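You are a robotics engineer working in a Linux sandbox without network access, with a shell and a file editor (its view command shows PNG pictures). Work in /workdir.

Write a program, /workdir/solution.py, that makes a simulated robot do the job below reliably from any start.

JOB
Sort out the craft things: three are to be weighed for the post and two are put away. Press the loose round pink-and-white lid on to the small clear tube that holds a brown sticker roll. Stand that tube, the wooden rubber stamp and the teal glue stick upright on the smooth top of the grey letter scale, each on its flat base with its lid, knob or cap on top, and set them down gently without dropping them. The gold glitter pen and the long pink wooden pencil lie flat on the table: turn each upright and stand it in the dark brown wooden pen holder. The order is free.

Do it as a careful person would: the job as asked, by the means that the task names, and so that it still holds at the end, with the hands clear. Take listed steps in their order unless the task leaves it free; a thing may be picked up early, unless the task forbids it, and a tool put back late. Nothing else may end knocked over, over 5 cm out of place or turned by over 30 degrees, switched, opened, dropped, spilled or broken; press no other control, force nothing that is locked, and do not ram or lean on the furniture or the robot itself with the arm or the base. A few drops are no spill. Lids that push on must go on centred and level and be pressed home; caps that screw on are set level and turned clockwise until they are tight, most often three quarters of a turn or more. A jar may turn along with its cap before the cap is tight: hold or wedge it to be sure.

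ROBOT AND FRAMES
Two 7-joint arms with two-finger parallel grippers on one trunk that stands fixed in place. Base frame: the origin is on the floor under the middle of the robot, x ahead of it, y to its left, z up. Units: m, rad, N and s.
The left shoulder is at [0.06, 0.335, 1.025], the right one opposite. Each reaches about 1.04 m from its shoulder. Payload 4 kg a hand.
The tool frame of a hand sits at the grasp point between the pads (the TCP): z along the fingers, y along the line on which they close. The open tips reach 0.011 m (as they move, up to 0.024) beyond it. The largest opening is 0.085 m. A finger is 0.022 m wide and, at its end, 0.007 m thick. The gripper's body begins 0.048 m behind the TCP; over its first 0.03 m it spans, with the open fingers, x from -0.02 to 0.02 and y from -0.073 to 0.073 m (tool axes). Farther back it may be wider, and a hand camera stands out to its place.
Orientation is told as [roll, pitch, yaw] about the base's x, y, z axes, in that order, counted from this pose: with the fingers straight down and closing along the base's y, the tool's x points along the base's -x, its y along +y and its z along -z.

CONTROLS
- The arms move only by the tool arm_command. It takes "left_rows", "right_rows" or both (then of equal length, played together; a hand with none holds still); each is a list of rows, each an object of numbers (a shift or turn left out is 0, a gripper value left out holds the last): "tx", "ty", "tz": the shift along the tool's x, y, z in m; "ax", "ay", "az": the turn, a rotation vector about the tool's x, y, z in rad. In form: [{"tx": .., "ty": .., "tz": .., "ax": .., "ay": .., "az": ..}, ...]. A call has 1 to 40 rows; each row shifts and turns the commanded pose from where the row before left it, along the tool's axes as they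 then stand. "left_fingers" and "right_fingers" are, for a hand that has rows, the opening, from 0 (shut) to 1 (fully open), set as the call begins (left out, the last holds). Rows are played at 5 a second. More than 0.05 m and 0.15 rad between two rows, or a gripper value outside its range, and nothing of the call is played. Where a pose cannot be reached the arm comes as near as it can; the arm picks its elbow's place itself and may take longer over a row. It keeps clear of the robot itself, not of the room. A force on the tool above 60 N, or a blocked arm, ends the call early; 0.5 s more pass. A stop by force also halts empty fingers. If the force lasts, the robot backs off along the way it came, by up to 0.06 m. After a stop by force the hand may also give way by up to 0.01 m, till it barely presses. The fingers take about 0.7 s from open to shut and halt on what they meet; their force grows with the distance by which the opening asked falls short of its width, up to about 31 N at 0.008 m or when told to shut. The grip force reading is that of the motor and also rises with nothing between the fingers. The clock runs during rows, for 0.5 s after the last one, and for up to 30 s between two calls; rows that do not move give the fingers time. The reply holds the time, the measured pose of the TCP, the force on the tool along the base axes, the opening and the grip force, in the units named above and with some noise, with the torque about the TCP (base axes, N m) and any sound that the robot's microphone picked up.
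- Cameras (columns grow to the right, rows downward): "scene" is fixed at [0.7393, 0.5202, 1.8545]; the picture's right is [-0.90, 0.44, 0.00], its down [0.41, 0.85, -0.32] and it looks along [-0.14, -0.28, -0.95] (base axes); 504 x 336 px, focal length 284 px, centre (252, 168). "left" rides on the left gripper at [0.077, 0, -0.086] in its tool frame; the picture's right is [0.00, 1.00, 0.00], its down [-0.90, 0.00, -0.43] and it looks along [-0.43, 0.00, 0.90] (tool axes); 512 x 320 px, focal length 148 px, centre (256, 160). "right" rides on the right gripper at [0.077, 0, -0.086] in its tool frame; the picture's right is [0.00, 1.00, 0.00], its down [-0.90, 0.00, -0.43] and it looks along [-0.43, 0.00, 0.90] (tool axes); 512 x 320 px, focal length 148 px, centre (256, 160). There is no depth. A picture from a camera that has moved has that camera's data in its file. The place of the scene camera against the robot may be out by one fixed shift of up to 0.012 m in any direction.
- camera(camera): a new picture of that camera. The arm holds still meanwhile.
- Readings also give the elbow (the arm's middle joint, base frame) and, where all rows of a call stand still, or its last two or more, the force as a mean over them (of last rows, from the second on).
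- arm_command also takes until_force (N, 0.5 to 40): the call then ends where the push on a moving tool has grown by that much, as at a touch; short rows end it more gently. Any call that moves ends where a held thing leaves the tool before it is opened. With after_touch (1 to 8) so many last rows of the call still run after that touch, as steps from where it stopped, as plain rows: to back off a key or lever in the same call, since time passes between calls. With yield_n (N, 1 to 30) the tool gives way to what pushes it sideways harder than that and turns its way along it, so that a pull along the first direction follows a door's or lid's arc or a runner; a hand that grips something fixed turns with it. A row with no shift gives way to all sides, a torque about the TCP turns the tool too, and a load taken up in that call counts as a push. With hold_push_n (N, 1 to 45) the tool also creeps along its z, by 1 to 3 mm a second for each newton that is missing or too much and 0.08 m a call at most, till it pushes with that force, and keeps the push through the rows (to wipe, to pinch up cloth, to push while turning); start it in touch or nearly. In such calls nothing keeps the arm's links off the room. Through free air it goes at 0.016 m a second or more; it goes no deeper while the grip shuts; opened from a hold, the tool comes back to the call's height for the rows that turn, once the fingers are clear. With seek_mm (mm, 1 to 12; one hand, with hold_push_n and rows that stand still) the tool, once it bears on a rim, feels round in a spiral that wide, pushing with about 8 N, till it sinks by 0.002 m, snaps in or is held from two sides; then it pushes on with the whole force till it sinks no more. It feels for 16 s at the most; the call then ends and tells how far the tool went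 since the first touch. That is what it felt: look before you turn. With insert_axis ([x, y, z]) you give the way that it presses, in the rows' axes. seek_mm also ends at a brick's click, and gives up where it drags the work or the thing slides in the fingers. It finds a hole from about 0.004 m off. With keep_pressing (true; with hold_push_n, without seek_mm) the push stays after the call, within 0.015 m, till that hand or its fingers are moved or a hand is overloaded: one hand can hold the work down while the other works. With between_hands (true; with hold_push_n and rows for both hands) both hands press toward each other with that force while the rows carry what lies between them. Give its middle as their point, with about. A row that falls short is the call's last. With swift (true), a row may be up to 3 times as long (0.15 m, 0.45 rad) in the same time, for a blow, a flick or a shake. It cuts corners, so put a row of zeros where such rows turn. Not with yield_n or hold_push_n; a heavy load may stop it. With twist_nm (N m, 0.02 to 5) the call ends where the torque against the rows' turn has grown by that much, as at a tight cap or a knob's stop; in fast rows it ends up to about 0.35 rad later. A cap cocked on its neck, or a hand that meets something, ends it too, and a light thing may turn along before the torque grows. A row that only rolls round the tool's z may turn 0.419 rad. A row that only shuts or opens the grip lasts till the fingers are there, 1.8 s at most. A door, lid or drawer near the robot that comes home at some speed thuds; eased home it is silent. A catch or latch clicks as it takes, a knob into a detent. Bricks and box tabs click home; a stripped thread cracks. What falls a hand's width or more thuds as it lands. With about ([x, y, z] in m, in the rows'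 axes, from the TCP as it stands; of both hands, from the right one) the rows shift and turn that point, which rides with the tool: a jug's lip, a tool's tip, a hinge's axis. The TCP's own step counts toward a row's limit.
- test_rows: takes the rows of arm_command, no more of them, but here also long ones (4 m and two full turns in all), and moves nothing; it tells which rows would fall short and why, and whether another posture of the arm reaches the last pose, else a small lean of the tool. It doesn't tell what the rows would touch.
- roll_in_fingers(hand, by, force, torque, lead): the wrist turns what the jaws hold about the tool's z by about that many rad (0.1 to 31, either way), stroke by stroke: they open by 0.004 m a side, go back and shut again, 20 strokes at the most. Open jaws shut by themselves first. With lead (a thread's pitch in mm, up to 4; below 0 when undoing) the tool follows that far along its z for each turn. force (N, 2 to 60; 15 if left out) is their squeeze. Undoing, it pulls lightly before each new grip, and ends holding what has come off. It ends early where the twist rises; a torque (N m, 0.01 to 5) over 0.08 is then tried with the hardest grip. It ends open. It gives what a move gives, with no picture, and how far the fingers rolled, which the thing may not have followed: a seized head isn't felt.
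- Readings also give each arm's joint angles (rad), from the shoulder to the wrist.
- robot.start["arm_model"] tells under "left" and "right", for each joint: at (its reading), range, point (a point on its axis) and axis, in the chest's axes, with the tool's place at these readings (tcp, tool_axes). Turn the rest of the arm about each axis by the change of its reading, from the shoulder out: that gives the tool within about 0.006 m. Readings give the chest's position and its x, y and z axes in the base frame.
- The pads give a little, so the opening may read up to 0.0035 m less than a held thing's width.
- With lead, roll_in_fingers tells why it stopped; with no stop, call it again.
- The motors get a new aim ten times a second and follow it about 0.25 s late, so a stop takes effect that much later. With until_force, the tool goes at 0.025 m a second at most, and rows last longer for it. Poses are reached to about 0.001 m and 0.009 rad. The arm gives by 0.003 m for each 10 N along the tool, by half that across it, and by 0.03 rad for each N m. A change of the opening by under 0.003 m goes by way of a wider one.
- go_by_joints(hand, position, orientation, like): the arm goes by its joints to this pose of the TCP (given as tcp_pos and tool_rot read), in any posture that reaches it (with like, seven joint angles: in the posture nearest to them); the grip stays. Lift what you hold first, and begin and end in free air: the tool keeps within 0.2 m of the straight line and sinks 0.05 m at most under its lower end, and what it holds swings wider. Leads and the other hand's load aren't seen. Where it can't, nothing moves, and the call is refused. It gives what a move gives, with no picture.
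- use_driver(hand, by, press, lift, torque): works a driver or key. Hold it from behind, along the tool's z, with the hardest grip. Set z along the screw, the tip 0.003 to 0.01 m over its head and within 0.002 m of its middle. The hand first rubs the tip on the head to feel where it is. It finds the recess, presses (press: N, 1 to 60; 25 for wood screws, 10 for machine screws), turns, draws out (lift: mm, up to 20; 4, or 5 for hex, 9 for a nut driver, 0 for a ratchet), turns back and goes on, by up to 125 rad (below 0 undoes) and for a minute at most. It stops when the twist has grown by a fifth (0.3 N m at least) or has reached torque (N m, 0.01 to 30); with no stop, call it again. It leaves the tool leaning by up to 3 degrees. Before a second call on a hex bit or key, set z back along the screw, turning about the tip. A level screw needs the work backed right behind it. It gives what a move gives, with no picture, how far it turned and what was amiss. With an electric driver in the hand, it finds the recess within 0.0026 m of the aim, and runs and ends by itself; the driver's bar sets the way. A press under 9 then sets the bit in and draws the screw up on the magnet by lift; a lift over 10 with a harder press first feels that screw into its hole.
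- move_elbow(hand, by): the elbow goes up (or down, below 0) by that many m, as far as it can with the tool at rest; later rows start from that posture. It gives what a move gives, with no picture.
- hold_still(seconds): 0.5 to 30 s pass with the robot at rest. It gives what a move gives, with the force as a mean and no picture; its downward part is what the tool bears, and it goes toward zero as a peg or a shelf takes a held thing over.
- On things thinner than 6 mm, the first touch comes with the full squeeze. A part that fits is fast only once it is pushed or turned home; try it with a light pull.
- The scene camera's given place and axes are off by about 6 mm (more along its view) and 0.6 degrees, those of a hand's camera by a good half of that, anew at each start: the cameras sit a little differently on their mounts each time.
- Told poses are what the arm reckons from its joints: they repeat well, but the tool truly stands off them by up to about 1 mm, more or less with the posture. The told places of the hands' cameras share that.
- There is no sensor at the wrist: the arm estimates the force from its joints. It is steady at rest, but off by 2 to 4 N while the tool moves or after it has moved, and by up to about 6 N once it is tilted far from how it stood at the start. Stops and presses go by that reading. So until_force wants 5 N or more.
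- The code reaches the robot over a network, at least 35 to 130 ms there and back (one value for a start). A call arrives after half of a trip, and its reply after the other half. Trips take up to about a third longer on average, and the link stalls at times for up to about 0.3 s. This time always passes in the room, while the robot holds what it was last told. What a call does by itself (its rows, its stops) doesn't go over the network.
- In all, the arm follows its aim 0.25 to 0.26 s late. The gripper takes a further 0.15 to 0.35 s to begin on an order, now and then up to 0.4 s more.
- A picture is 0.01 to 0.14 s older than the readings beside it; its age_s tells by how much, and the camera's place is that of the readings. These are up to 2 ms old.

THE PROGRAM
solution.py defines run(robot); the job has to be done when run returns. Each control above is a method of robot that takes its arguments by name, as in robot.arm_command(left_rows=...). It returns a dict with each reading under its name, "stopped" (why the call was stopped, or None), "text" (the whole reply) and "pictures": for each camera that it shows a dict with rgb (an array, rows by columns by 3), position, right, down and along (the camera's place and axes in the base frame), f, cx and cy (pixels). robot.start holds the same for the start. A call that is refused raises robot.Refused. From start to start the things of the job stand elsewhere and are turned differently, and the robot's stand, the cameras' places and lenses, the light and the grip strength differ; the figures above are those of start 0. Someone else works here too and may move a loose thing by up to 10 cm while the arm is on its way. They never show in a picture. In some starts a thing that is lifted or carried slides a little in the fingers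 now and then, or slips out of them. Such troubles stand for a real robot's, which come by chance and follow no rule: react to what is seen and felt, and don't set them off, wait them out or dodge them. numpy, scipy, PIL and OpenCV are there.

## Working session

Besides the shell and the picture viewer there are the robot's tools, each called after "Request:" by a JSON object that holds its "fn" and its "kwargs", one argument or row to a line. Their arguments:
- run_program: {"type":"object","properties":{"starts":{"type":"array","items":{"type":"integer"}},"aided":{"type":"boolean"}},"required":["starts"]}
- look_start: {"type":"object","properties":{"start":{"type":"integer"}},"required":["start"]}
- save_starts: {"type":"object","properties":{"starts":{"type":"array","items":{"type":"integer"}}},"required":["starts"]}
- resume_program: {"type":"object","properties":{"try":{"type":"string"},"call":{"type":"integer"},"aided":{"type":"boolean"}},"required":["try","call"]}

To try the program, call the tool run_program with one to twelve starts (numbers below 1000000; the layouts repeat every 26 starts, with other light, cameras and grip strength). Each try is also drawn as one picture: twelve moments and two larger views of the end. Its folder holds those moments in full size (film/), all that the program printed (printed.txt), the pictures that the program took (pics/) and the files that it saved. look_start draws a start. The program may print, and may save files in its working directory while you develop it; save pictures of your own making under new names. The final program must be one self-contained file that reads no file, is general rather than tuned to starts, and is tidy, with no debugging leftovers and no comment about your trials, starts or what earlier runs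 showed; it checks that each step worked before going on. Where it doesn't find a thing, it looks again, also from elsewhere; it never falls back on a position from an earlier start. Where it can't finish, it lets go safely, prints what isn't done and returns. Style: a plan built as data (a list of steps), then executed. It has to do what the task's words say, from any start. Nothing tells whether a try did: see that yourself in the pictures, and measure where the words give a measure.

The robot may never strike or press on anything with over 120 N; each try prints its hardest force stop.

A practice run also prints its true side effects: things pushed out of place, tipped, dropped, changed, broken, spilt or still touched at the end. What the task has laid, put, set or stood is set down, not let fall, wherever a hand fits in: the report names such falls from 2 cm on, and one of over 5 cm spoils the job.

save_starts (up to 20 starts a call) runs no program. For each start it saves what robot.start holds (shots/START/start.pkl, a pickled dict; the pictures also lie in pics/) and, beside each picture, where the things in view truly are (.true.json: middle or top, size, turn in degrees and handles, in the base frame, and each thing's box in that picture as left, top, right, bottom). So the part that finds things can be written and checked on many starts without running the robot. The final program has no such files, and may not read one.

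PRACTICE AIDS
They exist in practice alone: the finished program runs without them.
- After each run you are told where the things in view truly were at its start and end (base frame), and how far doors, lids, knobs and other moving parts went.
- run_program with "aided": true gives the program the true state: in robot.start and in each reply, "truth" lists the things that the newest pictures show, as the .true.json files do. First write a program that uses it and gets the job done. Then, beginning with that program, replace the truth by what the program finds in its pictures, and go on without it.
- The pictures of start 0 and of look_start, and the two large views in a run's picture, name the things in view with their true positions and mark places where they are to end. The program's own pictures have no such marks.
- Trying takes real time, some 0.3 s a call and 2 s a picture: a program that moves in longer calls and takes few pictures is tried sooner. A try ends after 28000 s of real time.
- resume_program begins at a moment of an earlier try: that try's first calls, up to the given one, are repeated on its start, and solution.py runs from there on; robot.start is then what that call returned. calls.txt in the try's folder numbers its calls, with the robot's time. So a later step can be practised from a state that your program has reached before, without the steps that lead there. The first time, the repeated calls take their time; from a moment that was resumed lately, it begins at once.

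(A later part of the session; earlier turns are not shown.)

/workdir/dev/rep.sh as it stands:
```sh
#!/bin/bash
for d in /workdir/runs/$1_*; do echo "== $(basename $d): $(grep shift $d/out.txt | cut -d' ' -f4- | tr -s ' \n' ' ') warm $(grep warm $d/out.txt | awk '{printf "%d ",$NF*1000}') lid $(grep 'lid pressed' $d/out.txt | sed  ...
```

Request:
{"fn": "run_program", "kwargs": {
  "starts": [19,20,21,22,23,24,25,26,27,28,29,30],
  "aided": true
}}

```text
start 19: the program ran to its end; ended at 306 s after 184 calls; force stops 0; side effects: none; picture: runs/012_start19/film.png
truly, at the start (base frame, m): sticker tube middle [0.7, -0.12, 0.776], turned -90.0 degrees; rubber stamp middle [0.798, 0.339, 0.789], turned -64.0 degrees; letter scale pan top [0.748, 0.05, 0.768], turned -90.0 degrees; glue stick middle [0.594, 0.221, 0.798], turned -55.0 degrees; glitter pen middle [0.779, -0.393, 0.756], turned -117.0 degrees; pen holder top [0.78, -0.25, 0.753], turned -90.0 degrees; pencil middle [0.652, 0.338, 0.754], turned -48.0 degrees; sticker roll middle [0.7, -0.12, 0.776], turned -90.0 degrees; letter scale tare button middle [0.644, -0.005, 0.769], slid to -0.0 (shut 0.0, open 0.002); book charm pen middle [0.788, -0.259, 0.828], turned -160.0 degrees; gel pen middle [0.79, -0.283, 0.824], turned 170.0 degrees; pen holder middle [0.78, -0.25, 0.789], turned -90.0 degrees; sticker tube lid middle [0.8, -0.12, 0.753], turned -90.0 degrees; letter scale middle [0.73, 0.05, 0.759], turned -90.0 degrees
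truly, at the end (base frame, m): sticker tube middle [0.746, 0.009, 0.794], turned -81.0 degrees; rubber stamp middle [0.777, 0.073, 0.807], turned -85.0 degrees; letter scale pan top [0.748, 0.05, 0.768], turned -90.0 degrees; glue stick middle [0.711, 0.081, 0.816], turned -65.0 degrees; glitter pen middle [0.788, -0.222, 0.821], turned -171.0 degrees; pen holder top [0.78, -0.25, 0.753], turned -90.0 degrees; pencil middle [0.798, -0.239, 0.846], turned -5.0 degrees
truly, parts that move: letter scale tare button slides from 0 (shut) to 2 (open) mm: -0 at the start, -0 to -0 on the way, -0 at the end; pen button slides from 0 (shut) to 4 (open) mm: -0 at the start, -0 to -0 on the way, -0 at the end

start 20: the program ran to its end; ended at 301 s after 183 calls; force stops 0; side effects: none; picture: runs/012_start20/film.png
truly, at the start (base frame, m): sticker tube middle [0.65, -0.07, 0.776], turned -90.0 degrees; rubber stamp middle [0.595, 0.354, 0.789], turned -108.0 degrees; letter scale pan top [0.698, 0.1, 0.768], turned -90.0 degrees; glue stick middle [0.547, 0.238, 0.798], turned -32.0 degrees; glitter pen middle [0.702, -0.325, 0.756], turned 114.0 degrees; pen holder top [0.73, -0.2, 0.753], turned -90.0 degrees; pencil middle [0.707, 0.52, 0.754], turned 94.0 degrees; sticker roll middle [0.65, -0.07, 0.776], turned -90.0 degrees; letter scale tare button middle [0.594, 0.045, 0.769], slid to -0.0 (shut 0.0, open 0.002); book charm pen middle [0.738, -0.21, 0.828], turned -160.0 degrees; gel pen middle [0.74, -0.233, 0.824], turned 170.0 degrees; letter scale middle [0.68, 0.1, 0.759], turned -90.0 degrees; pen holder middle [0.73, -0.2, 0.789], turned -90.0 degrees
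truly, at the end (base frame, m): sticker tube middle [0.699, 0.059, 0.794], turned -84.0 degrees; rubber stamp middle [0.727, 0.123, 0.807], turned -127.0 degrees; letter scale pan top [0.698, 0.1, 0.768], turned -90.0 degrees; glue stick middle [0.66, 0.131, 0.816], turned -40.0 degrees; glitter pen middle [0.737, -0.17, 0.821], turned -171.0 degrees; pen holder top [0.73, -0.2, 0.753], turned -90.0 degrees; pencil middle [0.748, -0.188, 0.846], turned -7.0 degrees
truly, parts that move: letter scale tare button slides from 0 (shut) to 2 (open) mm: -0 at the start, -0 to -0 on the way, -0 at the end; stapler arm turns from 0 (shut) to 9 (open) degrees: -0 at the start, -0 to -0 on the way, -0 at the end; pen button slides from 0 (shut) to 4 (open) mm: -0 at the start, -0 to -0 on the way, -0 at the end

start 21: the program ran to its end; ended at 531 s after 313 calls; force stops 0; side effects: pen holder tipped; pen charm was pushed out of place; pen clear was pushed out of place; pen holder was pushed out of place; picture: runs/012_start21/film.png
truly, at the start (base frame, m): sticker tube middle [0.6, -0.12, 0.776], turned -90.0 degrees; rubber stamp middle [0.742, 0.405, 0.789], turned 78.0 degrees; letter scale pan top [0.648, 0.05, 0.768], turned -90.0 degrees; glue stick middle [0.629, 0.341, 0.798], turned 43.0 degrees; glitter pen middle [0.48, -0.439, 0.756], turned -90.0 degrees; pen holder top [0.68, -0.25, 0.753], turned -90.0 degrees; pencil middle [0.723, 0.552, 0.754], turned -134.0 degrees; sticker roll middle [0.6, -0.12, 0.776], turned -90.0 degrees; letter scale tare button middle [0.544, -0.005, 0.769], slid to -0.0 (shut 0.0, open 0.002); letter scale middle [0.63, 0.05, 0.759], turned -90.0 degrees; book charm pen middle [0.688,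 -0.259, 0.828], turned -160.0 degrees; gel pen middle [0.69, -0.283, 0.824], turned 170.0 degrees; pen holder middle [0.68, -0.25, 0.789], turned -90.0 degrees; sticker tube lid middle [0.7, -0.12, 0.753], turned -90.0 degrees
truly, at the end (base frame, m): sticker tube middle [0.649, 0.009, 0.794], turned -81.0 degrees; rubber stamp middle [0.676, 0.072, 0.807], turned 49.0 degrees; letter scale pan top [0.648, 0.05, 0.768], turned -90.0 degrees; glue stick middle [0.611, 0.079, 0.816], turned 18.0 degrees; glitter pen middle [0.566, -0.217, 0.758], turned -17.0 degrees; pen holder top [0.658, -0.25, 0.769], turned -89.0 degrees; pencil middle [0.554, -0.223, 0.756], turned 164.0 degrees; gel pen middle [0.559, -0.276, 0.756], turned -3.0 degrees; book charm pen middle [0.57, -0.242, 0.757], turned -13.0 degrees
truly, parts that move: letter scale tare button slides from 0 (shut) to 2 (open) mm: -0 at the start, -0 to -0 on the way, -0 at the end; stapler arm turns from 0 (shut) to 9 (open) degrees: -0 at the start, -0 to -0 on the way, -0 at the end; pen button slides from 0 (shut) to 4 (open) mm: -0 at the start, -0 to -0 on the way, -0 at the end; print key slides from 0 (shut) to 2 (open) mm: -0 at the start, -0 to -0 on the way, -0 at the end

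start 22: the program ran to its end; ended at 321 s after 195 calls; force stops 0; side effects: none; picture: runs/012_start22/film.png
truly, at the start (base frame, m): sticker tube middle [0.65, -0.12, 0.776], turned -90.0 degrees; rubber stamp middle [0.729, 0.237, 0.789], turned -72.0 degrees; letter scale pan top [0.698, 0.05, 0.768], turned -90.0 degrees; glue stick middle [0.774, 0.316, 0.798], turned -142.0 degrees; glitter pen middle [0.728, -0.449, 0.756], turned 144.0 degrees; pen holder top [0.73, -0.25, 0.753], turned -90.0 degrees; pencil middle [0.609, 0.337, 0.754], turned 33.0 degrees; sticker roll middle [0.65, -0.12, 0.776], turned -90.0 degrees; book charm pen middle [0.738, -0.259, 0.828], turned -160.0 degrees; gel pen middle [0.74, -0.283, 0.824], turned 170.0 degrees; letter scale tare button middle [0.594, -0.005, 0.769], slid to -0.0 (shut 0.0, open 0.002); pen holder middle [0.73, -0.25, 0.789], turned -90.0 degrees; sticker tube lid middle [0.75, -0.12, 0.753], turned -90.0 degrees; letter scale middle [0.68, 0.05, 0.759], turned -90.0 degrees; bear sticky note pack middle [0.876, -0.23, 0.752], turned -90.0 degrees
truly, at the end (base frame, m): sticker tube middle [0.698, 0.008, 0.794], turned -82.0 degrees; rubber stamp middle [0.726, 0.071, 0.807], turned -86.0 degrees; letter scale pan top [0.698, 0.05, 0.768], turned -90.0 degrees; glue stick middle [0.66, 0.08, 0.816], turned -164.0 degrees; glitter pen middle [0.738, -0.22, 0.821], turned -167.0 degrees; pen holder top [0.73, -0.25, 0.753], turned -90.0 degrees; pencil middle [0.748, -0.231, 0.846], turned 7.0 degrees
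truly, parts that move: letter scale tare button slides from 0 (shut) to 2 (open) mm: -0 at the start, -0 to -0 on the way, -0 at the end; pen button slides from 0 (shut) to 4 (open) mm: -0 at the start, -0 to -0 on the way, -0 at the end; stapler arm turns from 0 (shut) to 9 (open) degrees: -0 at the start, -0 to -0 on the way, -0 at the end

start 23: the program ran to its end; ended at 324 s after 187 calls; force stops 0; side effects: none; picture: runs/012_start23/film.png
truly, at the start (base frame, m): sticker tube middle [0.7, -0.12, 0.776], turned -90.0 degrees; rubber stamp middle [0.796, 0.433, 0.789], turned -40.0 degrees; letter scale pan top [0.748, 0.05, 0.768], turned -90.0 degrees; glue stick middle [0.6, 0.435, 0.798], turned -19.0 degrees; glitter pen middle [0.636, -0.388, 0.756], turned 88.0 degrees; pen holder top [0.78, -0.25, 0.753], turned -90.0 degrees; pencil middle [0.755, 0.325, 0.754], turned 22.0 degrees; letter scale tare button middle [0.644, -0.005, 0.769], slid to -0.0 (shut 0.0, open 0.002); letter scale middle [0.73, 0.05, 0.759], turned -90.0 degrees; sticker roll middle [0.7, -0.12, 0.776], turned -90.0 degrees
truly, at the end (base frame, m): sticker tube middle [0.749, 0.009, 0.794], turned -82.0 degrees; rubber stamp middle [0.775, 0.072, 0.807], turned -68.0 degrees; letter scale pan top [0.748, 0.05, 0.768], turned -90.0 degrees; glue stick middle [0.709, 0.08, 0.816], turned -50.0 degrees; glitter pen middle [0.787, -0.221, 0.821], turned -168.0 degrees; pen holder top [0.78, -0.25, 0.753], turned -90.0 degrees; pencil middle [0.798, -0.236, 0.846], turned -176.0 degrees
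truly, parts that move: letter scale tare button slides from 0 (shut) to 2 (open) mm: -0 at the start, -0 to -0 on the way, -0 at the end; stapler arm turns from 0 (shut) to 9 (open) degrees: -0 at the start, -0 to -0 on the way, -0 at the end; pen button slides from 0 (shut) to 4 (open) mm: -0 at the start, -0 to -0 on the way, -0 at the end

start 24: the program ran to its end; ended at 313 s after 188 calls; force stops 0; side effects: none; picture: runs/012_start24/film.png
truly, at the start (base frame, m): sticker tube middle [0.65, -0.12, 0.776], turned -90.0 degrees; rubber stamp middle [0.58, 0.356, 0.789], turned -167.0 degrees; letter scale pan top [0.698, 0.05, 0.768], turned -90.0 degrees; glue stick middle [0.733, 0.346, 0.798], turned 66.0 degrees; glitter pen middle [0.63, -0.325, 0.756], turned -171.0 degrees; pen holder top [0.73, -0.25, 0.753], turned -90.0 degrees; pencil middle [0.766, 0.487, 0.754], turned 40.0 degrees; sticker roll middle [0.65, -0.12, 0.776], turned -90.0 degrees; book charm pen middle [0.738, -0.26, 0.828], turned -160.0 degrees; gel pen middle [0.74, -0.283, 0.824], turned 170.0 degrees; pen holder middle [0.73, -0.25, 0.789], turned -90.0 degrees; letter scale tare button middle [0.594, -0.005, 0.769], slid to -0.0 (shut 0.0, open 0.002); sticker tube lid middle [0.75, -0.12, 0.753], turned -90.0 degrees; letter scale middle [0.68, 0.05, 0.759], turned -90.0 degrees
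truly, at the end (base frame, m): sticker tube middle [0.698, 0.009, 0.794], turned -82.0 degrees; rubber stamp middle [0.727, 0.072, 0.807], turned 169.0 degrees; letter scale pan top [0.698, 0.05, 0.768], turned -90.0 degrees; glue stick middle [0.661, 0.081, 0.816], turned 42.0 degrees; glitter pen middle [0.738, -0.224, 0.821], turned -180.0 degrees; pen holder top [0.73, -0.25, 0.753], turned -90.0 degrees; pencil middle [0.748, -0.237, 0.846], turned -175.0 degrees
truly, parts that move: letter scale tare button slides from 0 (shut) to 2 (open) mm: -0 at the start, -0 to -0 on the way, -0 at the end; stapler arm turns from 0 (shut) to 9 (open) degrees: -0 at the start, -0 to -0 on the way, -0 at the end; pen button slides from 0 (shut) to 4 (open) mm: -0 at the start, -0 to -0 on the way, -0 at the end

start 25: the program ran to its end; ended at 701 s after 436 calls; force stops 0; side effects: pen holder was pushed out of place; picture: runs/012_start25/film.png
truly, at the start (base frame, m): sticker tube middle [0.6, -0.17, 0.776], turned -90.0 degrees; rubber stamp middle [0.513, 0.303, 0.789], turned 135.0 degrees; letter scale pan top [0.648, 0.0, 0.768], turned -90.0 degrees; glue stick middle [0.712, 0.359, 0.798], turned -3.0 degrees; glitter pen middle [0.549, -0.51, 0.756], turned -49.0 degrees; pen holder top [0.68, -0.3, 0.753], turned -90.0 degrees; pencil middle [0.592, 0.447, 0.754], turned -87.0 degrees; book charm pen middle [0.688, -0.31, 0.828], turned -160.0 degrees; sticker roll middle [0.6, -0.17, 0.776], turned -90.0 degrees; gel pen middle [0.69, -0.333, 0.824], turned 170.0 degrees; pen holder middle [0.68, -0.3, 0.789], turned -90.0 degrees; letter scale tare button middle [0.544, -0.055, 0.769], slid to -0.0 (shut 0.0, open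 0.002); sticker tube lid middle [0.7, -0.17, 0.753], turned -90.0 degrees; letter scale middle [0.63, 0.0, 0.759], turned -90.0 degrees
truly, at the end (base frame, m): sticker tube middle [0.648, -0.043, 0.794], turned -80.0 degrees; rubber stamp middle [0.678, 0.021, 0.807], turned 112.0 degrees; letter scale pan top [0.648, 0.0, 0.768], turned -90.0 degrees; glue stick middle [0.611, 0.03, 0.816], turned -34.0 degrees; glitter pen middle [0.625, -0.394, 0.816], turned -119.0 degrees; pen holder top [0.617, -0.416, 0.753], turned -94.0 degrees; pencil middle [0.617, -0.387, 0.829], turned -94.0 degrees; gel pen middle [0.609, -0.41, 0.816], turned -100.0 degrees; book charm pen middle [0.606, -0.395, 0.818], turned -90.0 degrees; pen button middle [0.643, -0.362, 0.879], slid to -0.0 (shut 0.0, open 0.004); pen holder middle [0.617, -0.416, 0.789], turned -94.0 degrees
truly, parts that move: letter scale tare button slides from 0 (shut) to 2 (open) mm: -0 at the start, -0 to -0 on the way, -0 at the end; stapler arm turns from 0 (shut) to 9 (open) degrees: -0 at the start, -0 to -0 on the way, -0 at the end; pen button slides from 0 (shut) to 4 (open) mm: -0 at the start, -0 to -0 on the way, -0 at the end

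start 26: the program ran to its end; ended at 335 s after 195 calls; force stops 0; side effects: none; picture: runs/012_start26/film.png
truly, at the start (base frame, m): sticker tube middle [0.65, -0.12, 0.776], turned -90.0 degrees; rubber stamp middle [0.581, 0.364, 0.789], turned -35.0 degrees; letter scale pan top [0.698, 0.05, 0.768], turned -90.0 degrees; glue stick middle [0.762, 0.319, 0.798], turned 81.0 degrees; glitter pen middle [0.598, -0.395, 0.756], turned -165.0 degrees; pen holder top [0.73, -0.25, 0.753], turned -90.0 degrees; pencil middle [0.73, 0.587, 0.754], turned -83.0 degrees; letter scale tare button middle [0.594, -0.005, 0.769], slid to -0.0 (shut 0.0, open 0.002); sticker roll middle [0.65, -0.12, 0.776], turned -90.0 degrees; letter scale middle [0.68, 0.05, 0.759], turned -90.0 degrees; book charm pen middle [0.738, -0.259, 0.828], turned -160.0 degrees; gel pen middle [0.74, -0.283, 0.824], turned 170.0 degrees; pen holder middle [0.73, -0.25, 0.789], turned -90.0 degrees; sticker tube lid middle [0.75, -0.12, 0.753], turned -90.0 degrees
truly, at the end (base frame, m): sticker tube middle [0.699, 0.009, 0.794], turned -82.0 degrees; rubber stamp middle [0.726, 0.073, 0.807], turned -60.0 degrees; letter scale pan top [0.698, 0.05, 0.768], turned -90.0 degrees; glue stick middle [0.661, 0.081, 0.816], turned 59.0 degrees; glitter pen middle [0.737, -0.22, 0.821], turned -169.0 degrees; pen holder top [0.73, -0.25, 0.753], turned -90.0 degrees; pencil middle [0.748, -0.237, 0.846], turned -9.0 degrees
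truly, parts that move: letter scale tare button slides from 0 (shut) to 2 (open) mm: -0 at the start, -0 to -0 on the way, -0 at the end; stapler arm turns from 0 (shut) to 9 (open) degrees: -0 at the start, -0 to -0 on the way, -0 at the end; pen button slides from 0 (shut) to 4 (open) mm: -0 at the start, -0 to -0 on the way, -0 at the end

start 27: the program ran to its end; ended at 1049 s after 574 calls; force stops 0; side effects: pen holder tipped; glue stick tipped; stamp tipped; pen charm was pushed out of place; pen holder was pushed out of place; pen clear was pushed out of place; picture: runs/012_start27/film.png
truly, at the start (base frame, m): sticker tube middle [0.7, -0.17, 0.776], turned -90.0 degrees; rubber stamp middle [0.676, 0.149, 0.789], turned -133.0 degrees; letter scale pan top [0.748, 0.0, 0.768], turned -90.0 degrees; glue stick middle [0.772, 0.278, 0.798], turned 64.0 degrees; glitter pen middle [0.756, -0.464, 0.756], turned -134.0 degrees; pen holder top [0.78, -0.3, 0.753], turned -90.0 degrees; pencil middle [0.581, 0.458, 0.754], turned -88.0 degrees; sticker roll middle [0.7, -0.17, 0.776], turned -90.0 degrees; book charm pen middle [0.788, -0.31, 0.828], turned -160.0 degrees; gel pen middle [0.79, -0.333, 0.824], turned 170.0 degrees; pen holder middle [0.78, -0.3, 0.789], turned -90.0 degrees; letter scale middle [0.73, 0.0, 0.759], turned -90.0 degrees; sticker tube lid middle [0.8, -0.17, 0.753], turned -90.0 degrees
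truly, at the end (base frame, m): sticker tube middle [0.75, -0.041, 0.794], turned -82.0 degrees; rubber stamp middle [0.622, 0.206, 0.765], turned -125.0 degrees; letter scale pan top [0.748, 0.0, 0.768], turned -90.0 degrees; glue stick middle [0.678, 0.152, 0.763], turned 149.0 degrees; glitter pen middle [0.693, -0.342, 0.757], turned -4.0 degrees; pen holder top [0.747, -0.375, 0.769], turned -127.0 degrees; pencil middle [0.871, -0.439, 0.757], turned 139.0 degrees; gel pen middle [0.654, -0.352, 0.756], turned -4.0 degrees
truly, parts that move: letter scale tare button slides from 0 (shut) to 2 (open) mm: -0 at the start, -0 to -0 on the way, -0 at the end; pen button slides from 0 (shut) to 4 (open) mm: -0 at the start, -0 to -0 on the way, -0 at the end; stapler arm turns from 0 (shut) to 9 (open) degrees: -0 at the start, -0 to -0 on the way, -0 at the end

start 28: the program ran to its end; ended at 314 s after 187 calls; force stops 0; side effects: none; picture: runs/012_start28/film.png
truly, at the start (base frame, m): sticker tube middle [0.65, -0.07, 0.776], turned -90.0 degrees; rubber stamp middle [0.785, 0.323, 0.789], turned 118.0 degrees; letter scale pan top [0.698, 0.1, 0.768], turned -90.0 degrees; glue stick middle [0.736, 0.428, 0.798], turned 82.0 degrees; glitter pen middle [0.602, -0.209, 0.756], turned -136.0 degrees; pen holder top [0.73, -0.2, 0.753], turned -90.0 degrees; pencil middle [0.629, 0.479, 0.754], turned -1.0 degrees; letter scale tare button middle [0.594, 0.045, 0.769], slid to -0.0 (shut 0.0, open 0.002); letter scale middle [0.68, 0.1, 0.759], turned -90.0 degrees; sticker roll middle [0.65, -0.07, 0.776], turned -90.0 degrees; book charm pen middle [0.738, -0.21, 0.828], turned -160.0 degrees; gel pen middle [0.74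, -0.233, 0.824], turned 170.0 degrees; pen holder middle [0.73, -0.2, 0.789], turned -90.0 degrees
truly, at the end (base frame, m): sticker tube middle [0.699, 0.058, 0.794], turned -83.0 degrees; rubber stamp middle [0.727, 0.12, 0.807], turned 101.0 degrees; letter scale pan top [0.698, 0.1, 0.768], turned -90.0 degrees; glue stick middle [0.661, 0.128, 0.816], turned 55.0 degrees; glitter pen middle [0.737, -0.172, 0.821], turned -168.0 degrees; pen holder top [0.73, -0.2, 0.753], turned -90.0 degrees; pencil middle [0.748, -0.185, 0.846], turned 9.0 degrees
truly, parts that move: letter scale tare button slides from 0 (shut) to 2 (open) mm: -0 at the start, -0 to -0 on the way, -0 at the end; stapler arm turns from 0 (shut) to 9 (open) degrees: -0 at the start, -0 to -0 on the way, -0 at the end; pen button slides from 0 (shut) to 4 (open) mm: -0 at the start, -0 to -0 on the way, -0 at the end

start 29: the program ran to its end; ended at 290 s after 186 calls; force stops 0; side effects: none; picture: runs/012_start29/film.png
truly, at the start (base frame, m): sticker tube middle [0.6, -0.12, 0.776], turned -90.0 degrees; rubber stamp middle [0.715, 0.336, 0.789], turned -61.0 degrees; letter scale pan top [0.648, 0.05, 0.768], turned -90.0 degrees; glue stick middle [0.494, 0.29, 0.798], turned -28.0 degrees; glitter pen middle [0.49, -0.185, 0.756], turned 77.0 degrees; pen holder top [0.68, -0.25, 0.753], turned -90.0 degrees; pencil middle [0.558, 0.502, 0.754], turned -180.0 degrees; book charm pen middle [0.688, -0.259, 0.828], turned -160.0 degrees; sticker roll middle [0.6, -0.12, 0.776], turned -90.0 degrees; gel pen middle [0.69, -0.283, 0.824], turned 170.0 degrees; pen holder middle [0.68, -0.25, 0.789], turned -90.0 degrees; letter scale tare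 button middle [0.544, -0.005, 0.769], slid to -0.0 (shut 0.0, open 0.002); sticker tube lid middle [0.7, -0.12, 0.753], turned -90.0 degrees; letter scale middle [0.63, 0.05, 0.759], turned -90.0 degrees; bear sticky note pack middle [0.826, -0.23, 0.752], turned -90.0 degrees; wrapped craft mat middle [0.831, -0.139, 0.751], turned -91.0 degrees
truly, at the end (base frame, m): sticker tube middle [0.645, 0.008, 0.794], turned -81.0 degrees; rubber stamp middle [0.676, 0.072, 0.807], turned -84.0 degrees; letter scale pan top [0.648, 0.05, 0.768], turned -90.0 degrees; glue stick middle [0.611, 0.081, 0.816], turned -47.0 degrees; glitter pen middle [0.69, -0.236, 0.83], turned 5.0 degrees; pen holder top [0.68, -0.25, 0.753], turned -90.0 degrees; pencil middle [0.698, -0.227, 0.846], turned 178.0 degrees
truly, parts that move: letter scale tare button slides from 0 (shut) to 2 (open) mm: -0 at the start, -0 to -0 on the way, -0 at the end; stapler arm turns from 0 (shut) to 9 (open) degrees: -0 at the start, -0 to -0 on the way, -0 at the end

start 30: the program ran to its end; ended at 575 s after 344 calls; force stops 0; side effects: pencil leans, it doesn't stand upright; pen charm was pushed out of place; picture: runs/012_start30/film.png
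truly, at the start (base frame, m): sticker tube middle [0.65, -0.17, 0.776], turned -90.0 degrees; rubber stamp middle [0.732, 0.269, 0.789], turned -3.0 degrees; letter scale pan top [0.698, 0.0, 0.768], turned -90.0 degrees; glue stick middle [0.692, 0.213, 0.798], turned -28.0 degrees; glitter pen middle [0.663, -0.459, 0.756], turned -52.0 degrees; pen holder top [0.73, -0.3, 0.753], turned -90.0 degrees; pencil middle [0.771, 0.41, 0.754], turned 104.0 degrees; sticker roll middle [0.65, -0.17, 0.776], turned -90.0 degrees; book charm pen middle [0.738, -0.31, 0.828], turned -160.0 degrees; gel pen middle [0.74, -0.333, 0.824], turned 170.0 degrees; letter scale tare button middle [0.594, -0.055, 0.769], slid to -0.0 (shut 0.0, open 0.002); pen holder middle [0.73, -0.3, 0.789], turned -90.0 degrees; letter scale middle [0.68, 0.0, 0.759], turned -90.0 degrees; sticker tube lid middle [0.75, -0.17, 0.753], turned -90.0 degrees
truly, at the end (base frame, m): sticker tube middle [0.698, -0.043, 0.794], turned -82.0 degrees; rubber stamp middle [0.728, 0.022, 0.807], turned -74.0 degrees; letter scale pan top [0.698, 0.0, 0.768], turned -90.0 degrees; glue stick middle [0.662, 0.03, 0.816], turned -45.0 degrees; glitter pen middle [0.737, -0.27, 0.821], turned -173.0 degrees; pen holder top [0.73, -0.3, 0.753], turned -90.0 degrees; pencil middle [0.724, -0.331, 0.828], turned -99.0 degrees
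truly, parts that move: letter scale tare button slides from 0 (shut) to 2 (open) mm: -0 at the start, -0 to -0 on the way, -0 at the end; stapler arm turns from 0 (shut) to 9 (open) degrees: -0 at the start, -0 to -0 on the way, -0 at the end; pen button slides from 0 (shut) to 4 (open) mm: -0 at the start, -0 to -0 on the way, -0 at the end
```

```bash
ls /workdir/runs | tail -1; /workdir/dev/rep.sh 012
```

```text
012_start30
== 012_start19: #5 shift left [-0.9 2.7 0. ] #9 shift right [3.1 3.8 0. ]  warm 8 19 19 33 33 32  lid  [ 0.  0. 29.] 
  92.3 #18 BADLOC glitter pen right [3.8 4. ] 0.3
== 012_start20: #5 shift left [-3.7 -3.7 0. ] #9 shift right [-1.7 2.8 0. ]  warm 8 26 25 39 39 37  lid  [ 0.  1. 29.] 
== 012_start21: #5 shift left [ 0.5 -0.3 0. ] #9 shift right [-0.3 1.1 0. ]  warm 8 28 30 31 29 31 30  lid  [ 0.  0. 30.] 
 192.2 #37 BADLOC pencil right [100.  -22.9] -24.9
stand the pencil in the holder: the pencil is no longer under the hand
 220.6 #45 BADLOC pencil right [ 99.1 -57.5] -25.4
stand the pencil in the holder: the fingers did not close on the pencil
 258.3 #52 BADLOC pencil right [ 99.  -57.9] -25.5
stand the pencil in the holder: the pencil is no longer under the hand
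 270.9 #54 MOVED pencil [0.668, -0.219, 0.829] [0.678, -0.22, 0.828] 104 ('locate<pick', 'lid')
stand the glitter pen in the holder: the holder is nowhere to be seen
stand the pencil in the holder: the holder is nowhere to be seen
Not done: stand the glitter pen in the holder; stand the pencil in the holder
== 012_start22: #5 shift left [-2.1 0. 0. ] #9 shift right [ 1.9 -2.7 0. ]  warm 11 18 17 17 31 30 31  lid  [ 0.  0. 29.] 
 134.0 #26 MOVED pencil [0.609, 0.337, 0.754] [0.614, 0.301, 0.754] 99 ('pick<stow', 'pencil')
stand the pencil in the holder: the pencil is no longer under the hand
 140.9 #27 MOVED pencil [0.614, 0.301, 0.754] [0.614, 0.277, 0.753] 90 ('locate<stow', 'holder')
== 012_start23: #5 shift left [-2.2 2.6 0. ] #9 shift right [-3.5 -0. 0. ]  warm 8 24 24 35 36 36  lid  [ 1.  0. 29.] 
 157.1 #30 SLID pencil check gap 0.0068 [-61.3  -2.5  20.8] [0.773, -0.216, 0.952] tilt 85
== 012_start24: #5 shift left [1.4 0.3 0. ] #9 shift right [6.3 0.5 0. ]  warm 10 26 27 38 38 38  lid  [ 0.  0. 29.] 
== 012_start25: #5 shift left [-1.1 2.1 0. ] #9 shift right [4.5 3.1 0. ]  warm 11 24 24 23 24 24 18 16 20 35 34 19 5 5 6 4  lid  [ 0.  0. 29.] 
  84.9 #17 BADLOC holder right [ 0.5 -3.7] 0.2
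 127.0 #25 BADLOC holder right [ 0.4 -3.9] -0.4
 239.1 #55 BADLOC pencil right [100.2 -35.9] -24.4
stand the pencil in the holder: the pencil is no longer under the hand
 249.5 #57 BADLOC holder right [ 0.7 -3.7] -0.8
 251.7 #58 BADLOC pencil right [ 99.7 -43.8] -24.5
stand the pencil in the holder: the pencil is no longer under the hand
 282.0 #67 BADLOC pencil right [101.2 -14.6] -23.6
stand the pencil in the holder: the pencil is no longer under the hand
 319.0 #77 MOVED glitter pen [0.66, -0.279, 0.821] [0.68, -0.286, 0.821] 77 ('pick<weigh', 'closed tube')
 319.0 #77 MOVED pencil [0.637, -0.276, 0.826] [0.66, -0.28, 0.827] 123 ('pick<weigh', 'closed tube')
 319.0 #77 MOVED holder [0.661, -0.295, 0.789] [0.678, -0.305, 0.789] 0 ('pick<weigh', 'closed tube')
 426.9 #104 MOVED glitter pen [0.679, -0.287, 0.821] [0.663, -0.268, 0.821] 80 ('locate<pick', 'glitter pen')
 426.9 #104 MOVED pencil [0.657, -0.282, 0.826] [0.649, -0.26, 0.827] 126 ('locate<pick', 'glitter pen')
== 012_start26: #5 shift left [ 1.4 -2.9 0. ] #9 shift right [ 0.8 -1.6 0. ]  warm 10 28 29 45 44 45  lid  [ 1.  0. 29.] 
  12.1 #1 sketch ['glitter pen']
== 012_start27: #5 shift left [-0.6 4.3 0. ] #9 shift right [ 0.3 -1.9 0. ]  warm 8 7 9 9 10 12 7 6 8 5 13 6 11 8 9  lid  [ 0.  0. 29.] 
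  12.0 #1 sketch ['pencil']
  64.3 #11 BADLOC glitter pen right [-0.9  3.5] 0.4
  67.3 #12 BADLOC pencil right [ 287.  -791.5] -4.5
  91.6 #17 MOVED glitter pen [0.756, -0.464, 0.756] [0.767, -0.439, 0.756] 0 ('locate<pick', 'glitter pen')
  91.6 #18 BADLOC glitter pen right [ -3.2 -10. ] 2.4
  96.8 #18 MOVED glitter pen [0.767, -0.439, 0.756] [0.787, -0.393, 0.756] 0 ('pick<stow', 'glitter pen')
stand the glitter pen in the holder: the glitter pen is no longer under the hand
 120.7 #26 STOPPED stopped in row 2 (right hand): the arm was blocked (hand on something outside); the commanded pose is now the measured one ('pick<stow', 'glitter pen')
stand the glitter pen in the holder: the right arm fell short (stopped in row 2 (right hand): the arm was blocked (hand on something outside); the commanded pose is now t
 160.9 #33 MOVED holder [0.783, -0.292, 0.79] [0.777, -0.288, 0.789] 0 ('locate', 'holder')
 170.6 #37 BADLOC glitter pen left [-193.7  714.1] -60.0
 181.3 #40 SLID glitter pen check gap 0.0067 [ 683.6 -166.3  -14.3] [0.771, -0.263, 0.821] tilt 90
 190.1 #41 SLID glitter pen check gap 0.0067 [-138.5    9.3   40.5] [0.771, -0.263, 0.821] tilt 90
 197.8 #42 SLID glitter pen check gap 0.0067 [-69.7  19.2  27.8] [0.774, -0.282, 0.821] tilt 90
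== 012_start28: #5 shift left [-1.9 2.6 0. ] #9 shift right [-1. 1.5 0. ]  warm 7 26 25 39 38 38  lid  [ 0.  0. 29.] 
== 012_start29: #5 shift left [ 2.1 -1. 0. ] #9 shift right [0.9 1. 0. ]  warm 8 19 23 32 31 32  lid  [ 0.  1. 29.] 
  12.0 #1 sketch ['pencil', 'glitter pen']
  60.9 #11 BADLOC pencil right [ -71.4 -710.5] 76.6
  75.2 #16 BADLOC glitter pen left [ 55.8 691.4] 103.6
  87.1 #18 BADLOC glitter pen left [ 56.3 692.1] 103.4
  96.0 #21 SLID glitter pen check gap 0.0067 [-89.9 687.9  46.4] [0.49, -0.185, 0.756] tilt 0
 104.1 #22 SLID glitter pen check gap 0.0067 [-224.3  120.4  -95.9] [0.49, -0.185, 0.756] tilt 0
 110.9 #23 SLID glitter pen check gap 0.0067 [-136.3  118.4 -126.4] [0.49, -0.185, 0.756] tilt 0
 124.2 #23 MOVED pencil [0.687, -0.226, 0.85] [0.698, -0.227, 0.846] 77 ('locate', 'holder')
 124.2 #24 BADLOC holder right [3.6 0.1] 0.5
 129.9 #27 BADLOC pencil right [-211.8   16.9] 78.3
 140.9 #30 SLID pencil check gap 0.0102 [-27.1 210.4 -41.2] [0.698, -0.227, 0.846] tilt 77
 146.9 #31 SLID pencil check gap 0.0102 [-160.9   -8.8   64.7] [0.698, -0.227, 0.846] tilt 77
 153.6 #32 SLID pencil check gap 0.0102 [-67.3  -7.4  34. ] [0.698, -0.227, 0.846] tilt 77
 155.7 #32 HEARD ['heard: click'] ('grip<let_go', 'pencil')
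== 012_start30: #5 shift left [ 3.7 -3.1 0. ] #9 shift right [-0.7 -4.1 0. ]  warm 8 21 22 23 24 24 24 17 17 17 18 17  lid  [ 0.  0. 30.] 
 136.8 #26 MOVED pencil [0.771, 0.41, 0.754] [0.821, 0.374, 0.753] 29 ('pick<stow', 'pencil')
stand the pencil in the holder: the pencil is no longer under the hand
 225.0 #44 BADLOC pencil right [95.7  7. ] -8.4
stand the pencil in the holder: the fingers did not close on the pencil
 243.2 #45 MOVED pencil [0.722, -0.336, 0.836] [0.716, -0.334, 0.833] 116 ('locate<stow', 'holder')
 300.5 #70 BADLOC pencil right [95.1 15.9] 6.9
stand the pencil in the holder: the pencil is no longer under the hand
 451.0 #108 BADLOC pencil right [94.9 16.2] 6.9
stand the pencil in the holder: the pencil is no longer under the hand
 485.6 #118 BADLOC pencil right [94.7 17. ] 6.9
stand the pencil in the holder: the pencil is no longer under the hand
 519.7 #128 BADLOC pencil right [95.1 16.6] 6.9
stand the pencil in the holder: the pencil is no longer under the hand
 555.8 #138 BADLOC pencil right [95.4 16.4] 6.7
```

```bash
cd /workdir/dev; wc -l p_*.py; cat build.sh rep.sh; cat p_head.py p_motion.py p_things.py
```

```text
   30 p_eyes_truth.py
   11 p_head.py
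  382 p_job.py
   77 p_log.py
  209 p_motion.py
   60 p_things.py
  297 p_vision.py
 1066 total
#!/bin/bash
# build.sh [dev]
cd /workdir/dev
python - "$@" <<'P'
import sys
parts=['p_head','p_motion','p_things','p_vision','p_job']
s=''
for p in parts:
    t=open(p+'.py').read().strip('\n')
    s+=t+('\n\n' if p=='p_head' else '\n\n\n')
s=s.rstrip('\n')+'\n'
for extra in sys.argv[1:]: s+=open(f'p_{extra}.py').read()
open('/workdir/solution.py','w').write(s)
P
cd /workdir; python -B -c "import solution"; wc -l solution.py
#!/bin/bash
for d in /workdir/runs/$1_*; do echo "== $(basename $d): $(grep shift $d/out.txt | cut -d' ' -f4- | tr -s ' \n' ' ') warm $(grep warm $d/out.txt | awk '{printf "%d ",$NF*1000}') lid $(grep 'lid pressed' $d/out.txt | sed 's/.*off tube//' | tr '\n' ' ')"; grep -v -E " (loc|held|warm|shift) |sketch \[\]|heard: snap|The job is done" $d/out.txt | cut -c1-170 | head -${2:-14}; done
"""Sorts out the craft things: two go into the pen holder, three on to the letter scale."""

from collections import namedtuple
from contextlib import suppress
from dataclasses import dataclass, replace
from itertools import product

import cv2
import numpy as np
from scipy.spatial.transform import Rotation

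# ---------------------------------------------------------------- geometry

UP = np.array([0.0, 0.0, 1.0])
TOLD_ZERO = np.diag([-1.0, 1.0, -1.0])      # the tool's axes at roll = pitch = yaw = 0
CAMERA_AHEAD = np.diag([1.0, -1.0, -1.0])   # fingers down, camera on the far side
CAMERA_AT = np.array([0.077, 0.0, -0.086])
CAMERA_LEAN = 0.445                         # at this lean a hand camera looks straight down
FULL_GAP = 0.085


class Setback(Exception):
    """A step did not work out; it may be tried anew."""


class Lost(Setback):
    """A step lacks a thing that it needs."""


def turn(vector):
    return Rotation.from_rotvec(vector).as_matrix()


def bearing(angle):
    return np.array([np.cos(angle), np.sin(angle), 0.0])


def heading_of(vector):
    return float(np.arctan2(vector[1], vector[0]))


def wrap(angle):
    return (angle + np.pi) % (2 * np.pi) - np.pi


def at_height(point, z):
    return np.array([point[0], point[1], z])


def attitude(heading, lean=0.0, roll=0.0):
    """Tool axes: camera toward the heading, fingers leaning that way, then rolled about it."""
    return turn(heading * UP) @ turn([roll, 0, 0]) @ turn([0, -lean, 0]) @ CAMERA_AHEAD


def swing_and_yaw(axes):
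    """Splits tool axes into a swing away from straight down and a yaw about the vertical."""
    normal = np.cross(-UP, axes[:, 2])
    size = np.linalg.norm(normal)
    swing = normal / max(size, 1e-9) * np.arctan2(size, -axes[2, 2])
    return swing, heading_of(turn(-swing) @ axes[:, 0])


def tip_reach(gap):
    """How far the finger tips stand beyond the TCP at this opening."""
    return 0.011 + 0.93 * (np.sqrt(0.0572 ** 2 - (gap / 2 - 0.0049) ** 2) - 0.0431)


def tip_depth(axes, gap):
    """How far the lowest corner of the finger tips lies under the TCP."""
    return -axes[2, 2] * tip_reach(gap) + 0.011 * abs(axes[2, 0]) + (gap / 2 + 0.007) * abs(axes[2, 1])


def hand_balls(gap):
    """The hand and wrist as balls (x, y, z, radius) in the tool frame."""
    tip, half = tip_reach(gap), gap / 2
    balls = []
    for side in (-1, 1):
        for x in (-0.007, 0.007):
            balls += [(x, side * (half + 0.004), tip - back, 0.004) for back in (0.004, 0.012, 0.02)]
        balls += [(0, side * (half + 0.006), tip - 0.034, 0.012),
                  (0, side * (half + 0.014), tip - 0.052, 0.016),
                  (0, side * (half / 2 + 0.032), -0.058, 0.02),
                  (0, side * 0.046, -0.08, 0.021),
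                  (0.08, side * 0.012, -0.098, 0.027)]
    balls += [(0, 0, -0.068, 0.02)]
    balls += [(0, 0, z, 0.047) for z in (-0.11, -0.15, -0.19, -0.23, -0.27, -0.31)]
    return np.array(balls)


def clearance(poses, balls, things):
    """The least distance between balls that ride on the tool and the given things."""
    points = np.concatenate([place + balls[:, :3] @ axes.T for place, axes in poses])
    radii = np.tile(balls[:, 3], len(poses))
    return min([1.0] + [float(np.min(thing.distance(points) - radii)) for thing in things])


# ---------------------------------------------------------------- arms

class Arm:
    """One arm: its readings, its reach and its moves in the base frame."""

    def __init__(self, robot, side):
        self.robot, self.side, self.reading = robot, side, robot.start
        self.camera_shift = np.zeros(3)         # how far its camera sits off the told place, in its own axes
        self.heard = ""
        model = robot.start["arm_model"][side]
        points = np.array(model["point"]) + robot.start["chest position"]
        self.shoulder = points[1]
        self.stretch = np.linalg.norm(points[3] - points[1]) + np.linalg.norm(points[5] - points[3])
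        self.hand_length = np.linalg.norm(np.subtract(model["tcp"], model["point"][5]))
        wound = -model["at"][6] * np.dot(model["axis"][6], model["tool_axes"][2])
        self.yaw = wound + self.outward(self.place)
        self.yaw += wrap(swing_and_yaw(self.axes)[1] - self.yaw)

    @property
    def place(self):
        return np.array(self.reading[self.side + "_tcp_pos"])

    @property
    def axes(self):
        return Rotation.from_euler("xyz", self.reading[self.side + "_tool_rot"]).as_matrix() @ TOLD_ZERO

    @property
    def pose(self):
        return self.place, self.axes

    @property
    def gap(self):
        return self.reading[self.side + "_finger_gap"]

    def look(self):
        return View(self.robot.camera(camera=self.side)["pictures"][self.side], self.camera_shift, self.gap)

    def outward(self, point):
        return heading_of(np.asarray(point)[:2] - self.shoulder[:2])

    def spare_reach(self, place, axes):
        """How far the wrist is from the ends of its range, in m."""
        span = np.linalg.norm(place - self.hand_length * axes[:, 2] - self.shoulder)
        return min(self.stretch - 0.015 - span, span - 0.27)

    def within_reach(self, place, axes):
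        """The place, shifted toward or away from the shoulder if the arm needs that."""
        arm = place - self.hand_length * axes[:, 2] - self.shoulder
        span = np.clip(np.linalg.norm(arm), 0.26, self.stretch - 0.01)
        level = np.sqrt(max(span ** 2 - arm[2] ** 2, 0.01))
        return place + (level - np.linalg.norm(arm[:2])) * bearing(heading_of(arm))

    def twist(self, place, axes):
        """How far the hand is turned from the middle of the wrist's range."""
        return wrap(swing_and_yaw(axes)[1] - self.outward(place))

    def path(self, goals, step=0.04, swivel=0.14):
        """Poses in short steps through the goals, turning the way that the wrist allows."""
        place, axes = self.pose
        swing, yaw = swing_and_yaw(axes)
        yaw = self.yaw + wrap(yaw - self.yaw)
        poses = []
        for to_place, to_axes in goals:
            to_swing, to_yaw = swing_and_yaw(to_axes)
            to_yaw = yaw + wrap(to_yaw - yaw)
            if abs(to_yaw - self.outward(to_place)) > np.pi + 0.25:
                to_yaw = self.outward(to_place) + self.twist(to_place, to_axes)
            angle = np.linalg.norm(to_swing - swing) + abs(to_yaw - yaw)
            count = int(max(np.linalg.norm(to_place - place) / step, angle / swivel)) + 1
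            for share in np.arange(1, count + 1) / count:
                axes = turn(swing + share * (to_swing - swing)) @ attitude(yaw + share * (to_yaw - yaw))
                poses.append((self.within_reach(place + share * (to_place - place), axes), axes))
            place, swing, yaw = to_place, to_swing, to_yaw
        return poses

    def play(self, rows, gap=None, **options):
        if gap is not None:
            options[self.side + "_fingers"] = float(np.clip(gap / FULL_GAP, 0, 1))
        self.reading = self.robot.arm_command(**{self.side + "_rows": rows}, **options)
        self.heard += " ".join(line for line in self.reading["text"].splitlines() if line.startswith("heard"))
        return self.reading["stopped"]

    def follow(self, poses, gap=None, **options):
        """Plays the poses as rows; tells why the arm stopped early, if it did."""
        for first in range(0, len(poses), 40):
            place, axes = self.pose
            rows, yaw = [], self.yaw
            for to_place, to_axes in poses[first:first + 40]:
                step = np.r_[axes.T @ (to_place - place), Rotation.from_matrix(axes.T @ to_axes).as_rotvec()]
                step[:3] *= min(1, 0.049 / max(np.linalg.norm(step[:3]), 1e-9))
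                step[3:] *= min(1, 0.149 / max(np.linalg.norm(step[3:]), 1e-9))
                rows.append(dict(zip(("tx", "ty", "tz", "ax", "ay", "az"), map(float, step))))
                place, axes = place + axes @ step[:3], axes @ turn(step[3:])
                yaw += wrap(swing_and_yaw(axes)[1] - yaw)
            stopped = self.play(rows, gap, **options)
            middle = (self.yaw + yaw) / 2 if stopped else yaw
            self.yaw = middle + wrap(swing_and_yaw(self.axes)[1] - middle)
            if stopped:
                return stopped
        return None

    def move(self, *goals, step=0.04, gap=None, within=0.003):
        """Goes through the goals, and takes out what error is left at the last."""
        stopped = self.follow(self.path(goals, step), gap)
        for _ in range(2):
            if not stopped and np.linalg.norm(self.place - goals[-1][0]) > within:
                stopped = self.follow(self.path(goals[-1:], step))
        off = Rotation.from_matrix(self.axes.T @ goals[-1][1]).magnitude()
        if stopped or np.linalg.norm(self.place - goals[-1][0]) > 0.006 or off > 0.04:
            raise Setback(f"the {self.side} arm fell short ({stopped})")

    def touch(self, place, axes, force=6.0, step=0.003):
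        """Creeps toward the place; tells whether something was met on the way."""
        return bool(self.follow(self.path([(place, axes)], step), until_force=force))

    def shift(self, way, step=0.02, gap=None):
        """Moves by this much from the commanded pose, as after a press."""
        count = int(np.linalg.norm(way) / step) + 1
        row = dict(zip(("tx", "ty", "tz"), map(float, self.axes.T @ way / count)))
        return self.play([row] * count, gap)

    def grip(self, gap):
        self.play([{}] * 5, gap)
        return self.gap
# ---------------------------------------------------------------- things

TABLE = 0.75
SCALE_TOP = TABLE + 0.018
HOLDER_RIM, HOLDER_FLOOR = TABLE + 0.079, TABLE + 0.003
TUBE_HEIGHT, LID_HEIGHT = 0.052, 0.007
PAN_AHEAD = 0.018                           # of the scale's middle, away from the display
RODS = {"glitter pen": (0.147, 0.011), "pencil": (0.194, 0.007)}      # length, thickness

LOOSE = ("pencil", "glitter pen", "lid", "tube", "stamp", "glue stick")

# Upright things: the width and the height over their foot at which they are gripped.
GRIPS = {"lid": (0.034, 0.0035), "closed tube": (0.033, 0.024), "stamp": (0.028, 0.06), "glue stick": (0.024, 0.066)}

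# Room that a thing takes, as blocks: middle (x, y), half sizes (x, y), rounding, height.
BLOCKS = {
    "table": [(0, 0, 2, 2, 0, 0)],
    "scale": [(0, 0, 0.1, 0.075, 0.01, 0.018)],
    "holder": [(0, 0, 0.019, 0.039, 0, 0.079)],
    "tube": [(0, 0, 0, 0, 0.017, 0.052)],
    "closed tube": [(0, 0, 0, 0, 0.017, 0.059)],
    "lid": [(0, 0, 0, 0, 0.017, 0.007)],
    "stamp": [(0, 0, 0.031, 0.015, 0, 0.022), (0, 0, 0, 0, 0.015, 0.078)],
    "glue stick": [(0, 0, 0, 0, 0.0125, 0.097)],
    "glitter pen": [(0, 0, 0.068, 0, 0.006, 0.012)],
    "pencil": [(0, 0, 0.094, 0, 0.004, 0.008)],
}


@dataclass
class Thing:
    """Where a thing is: the middle of its foot, and the heading of its own x axis."""
    name: str
    place: np.ndarray
    yaw: float = 0.0
    blocks: list = None

    def point(self, x, y, z=0.0):
        return self.place + turn(self.yaw * UP) @ [x, y, z]

    def distance(self, points):
        local = (points - self.place) @ turn(self.yaw * UP)
        least = np.full(len(points), np.inf)
        for x, y, half_x, half_y, rounding, height in self.blocks or BLOCKS[self.name]:
            aside = np.linalg.norm(np.maximum(np.abs(local[:, :2] - [x, y]) - [half_x, half_y], 0), axis=1)
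            least = np.minimum(least, np.hypot(np.maximum(aside - rounding, 0), np.maximum(local[:, 2] - height, 0)))
        return least

    def balls(self):
        """Balls (x, y, z, radius) in the base frame that fill the thing."""
        balls = []
        for x, y, half_x, half_y, rounding, height in self.blocks or BLOCKS[self.name]:
            radius = half_y + rounding
            length = max(half_x - half_y, 0)
            for along in np.linspace(-length, length, int(length / 0.008) + 1):
                for z in np.linspace(min(radius, height / 2), max(height - radius, height / 2), int(height / 0.02) + 1):
                    balls.append([*self.point(x + along, y, z), radius])
        return np.array(balls)
```

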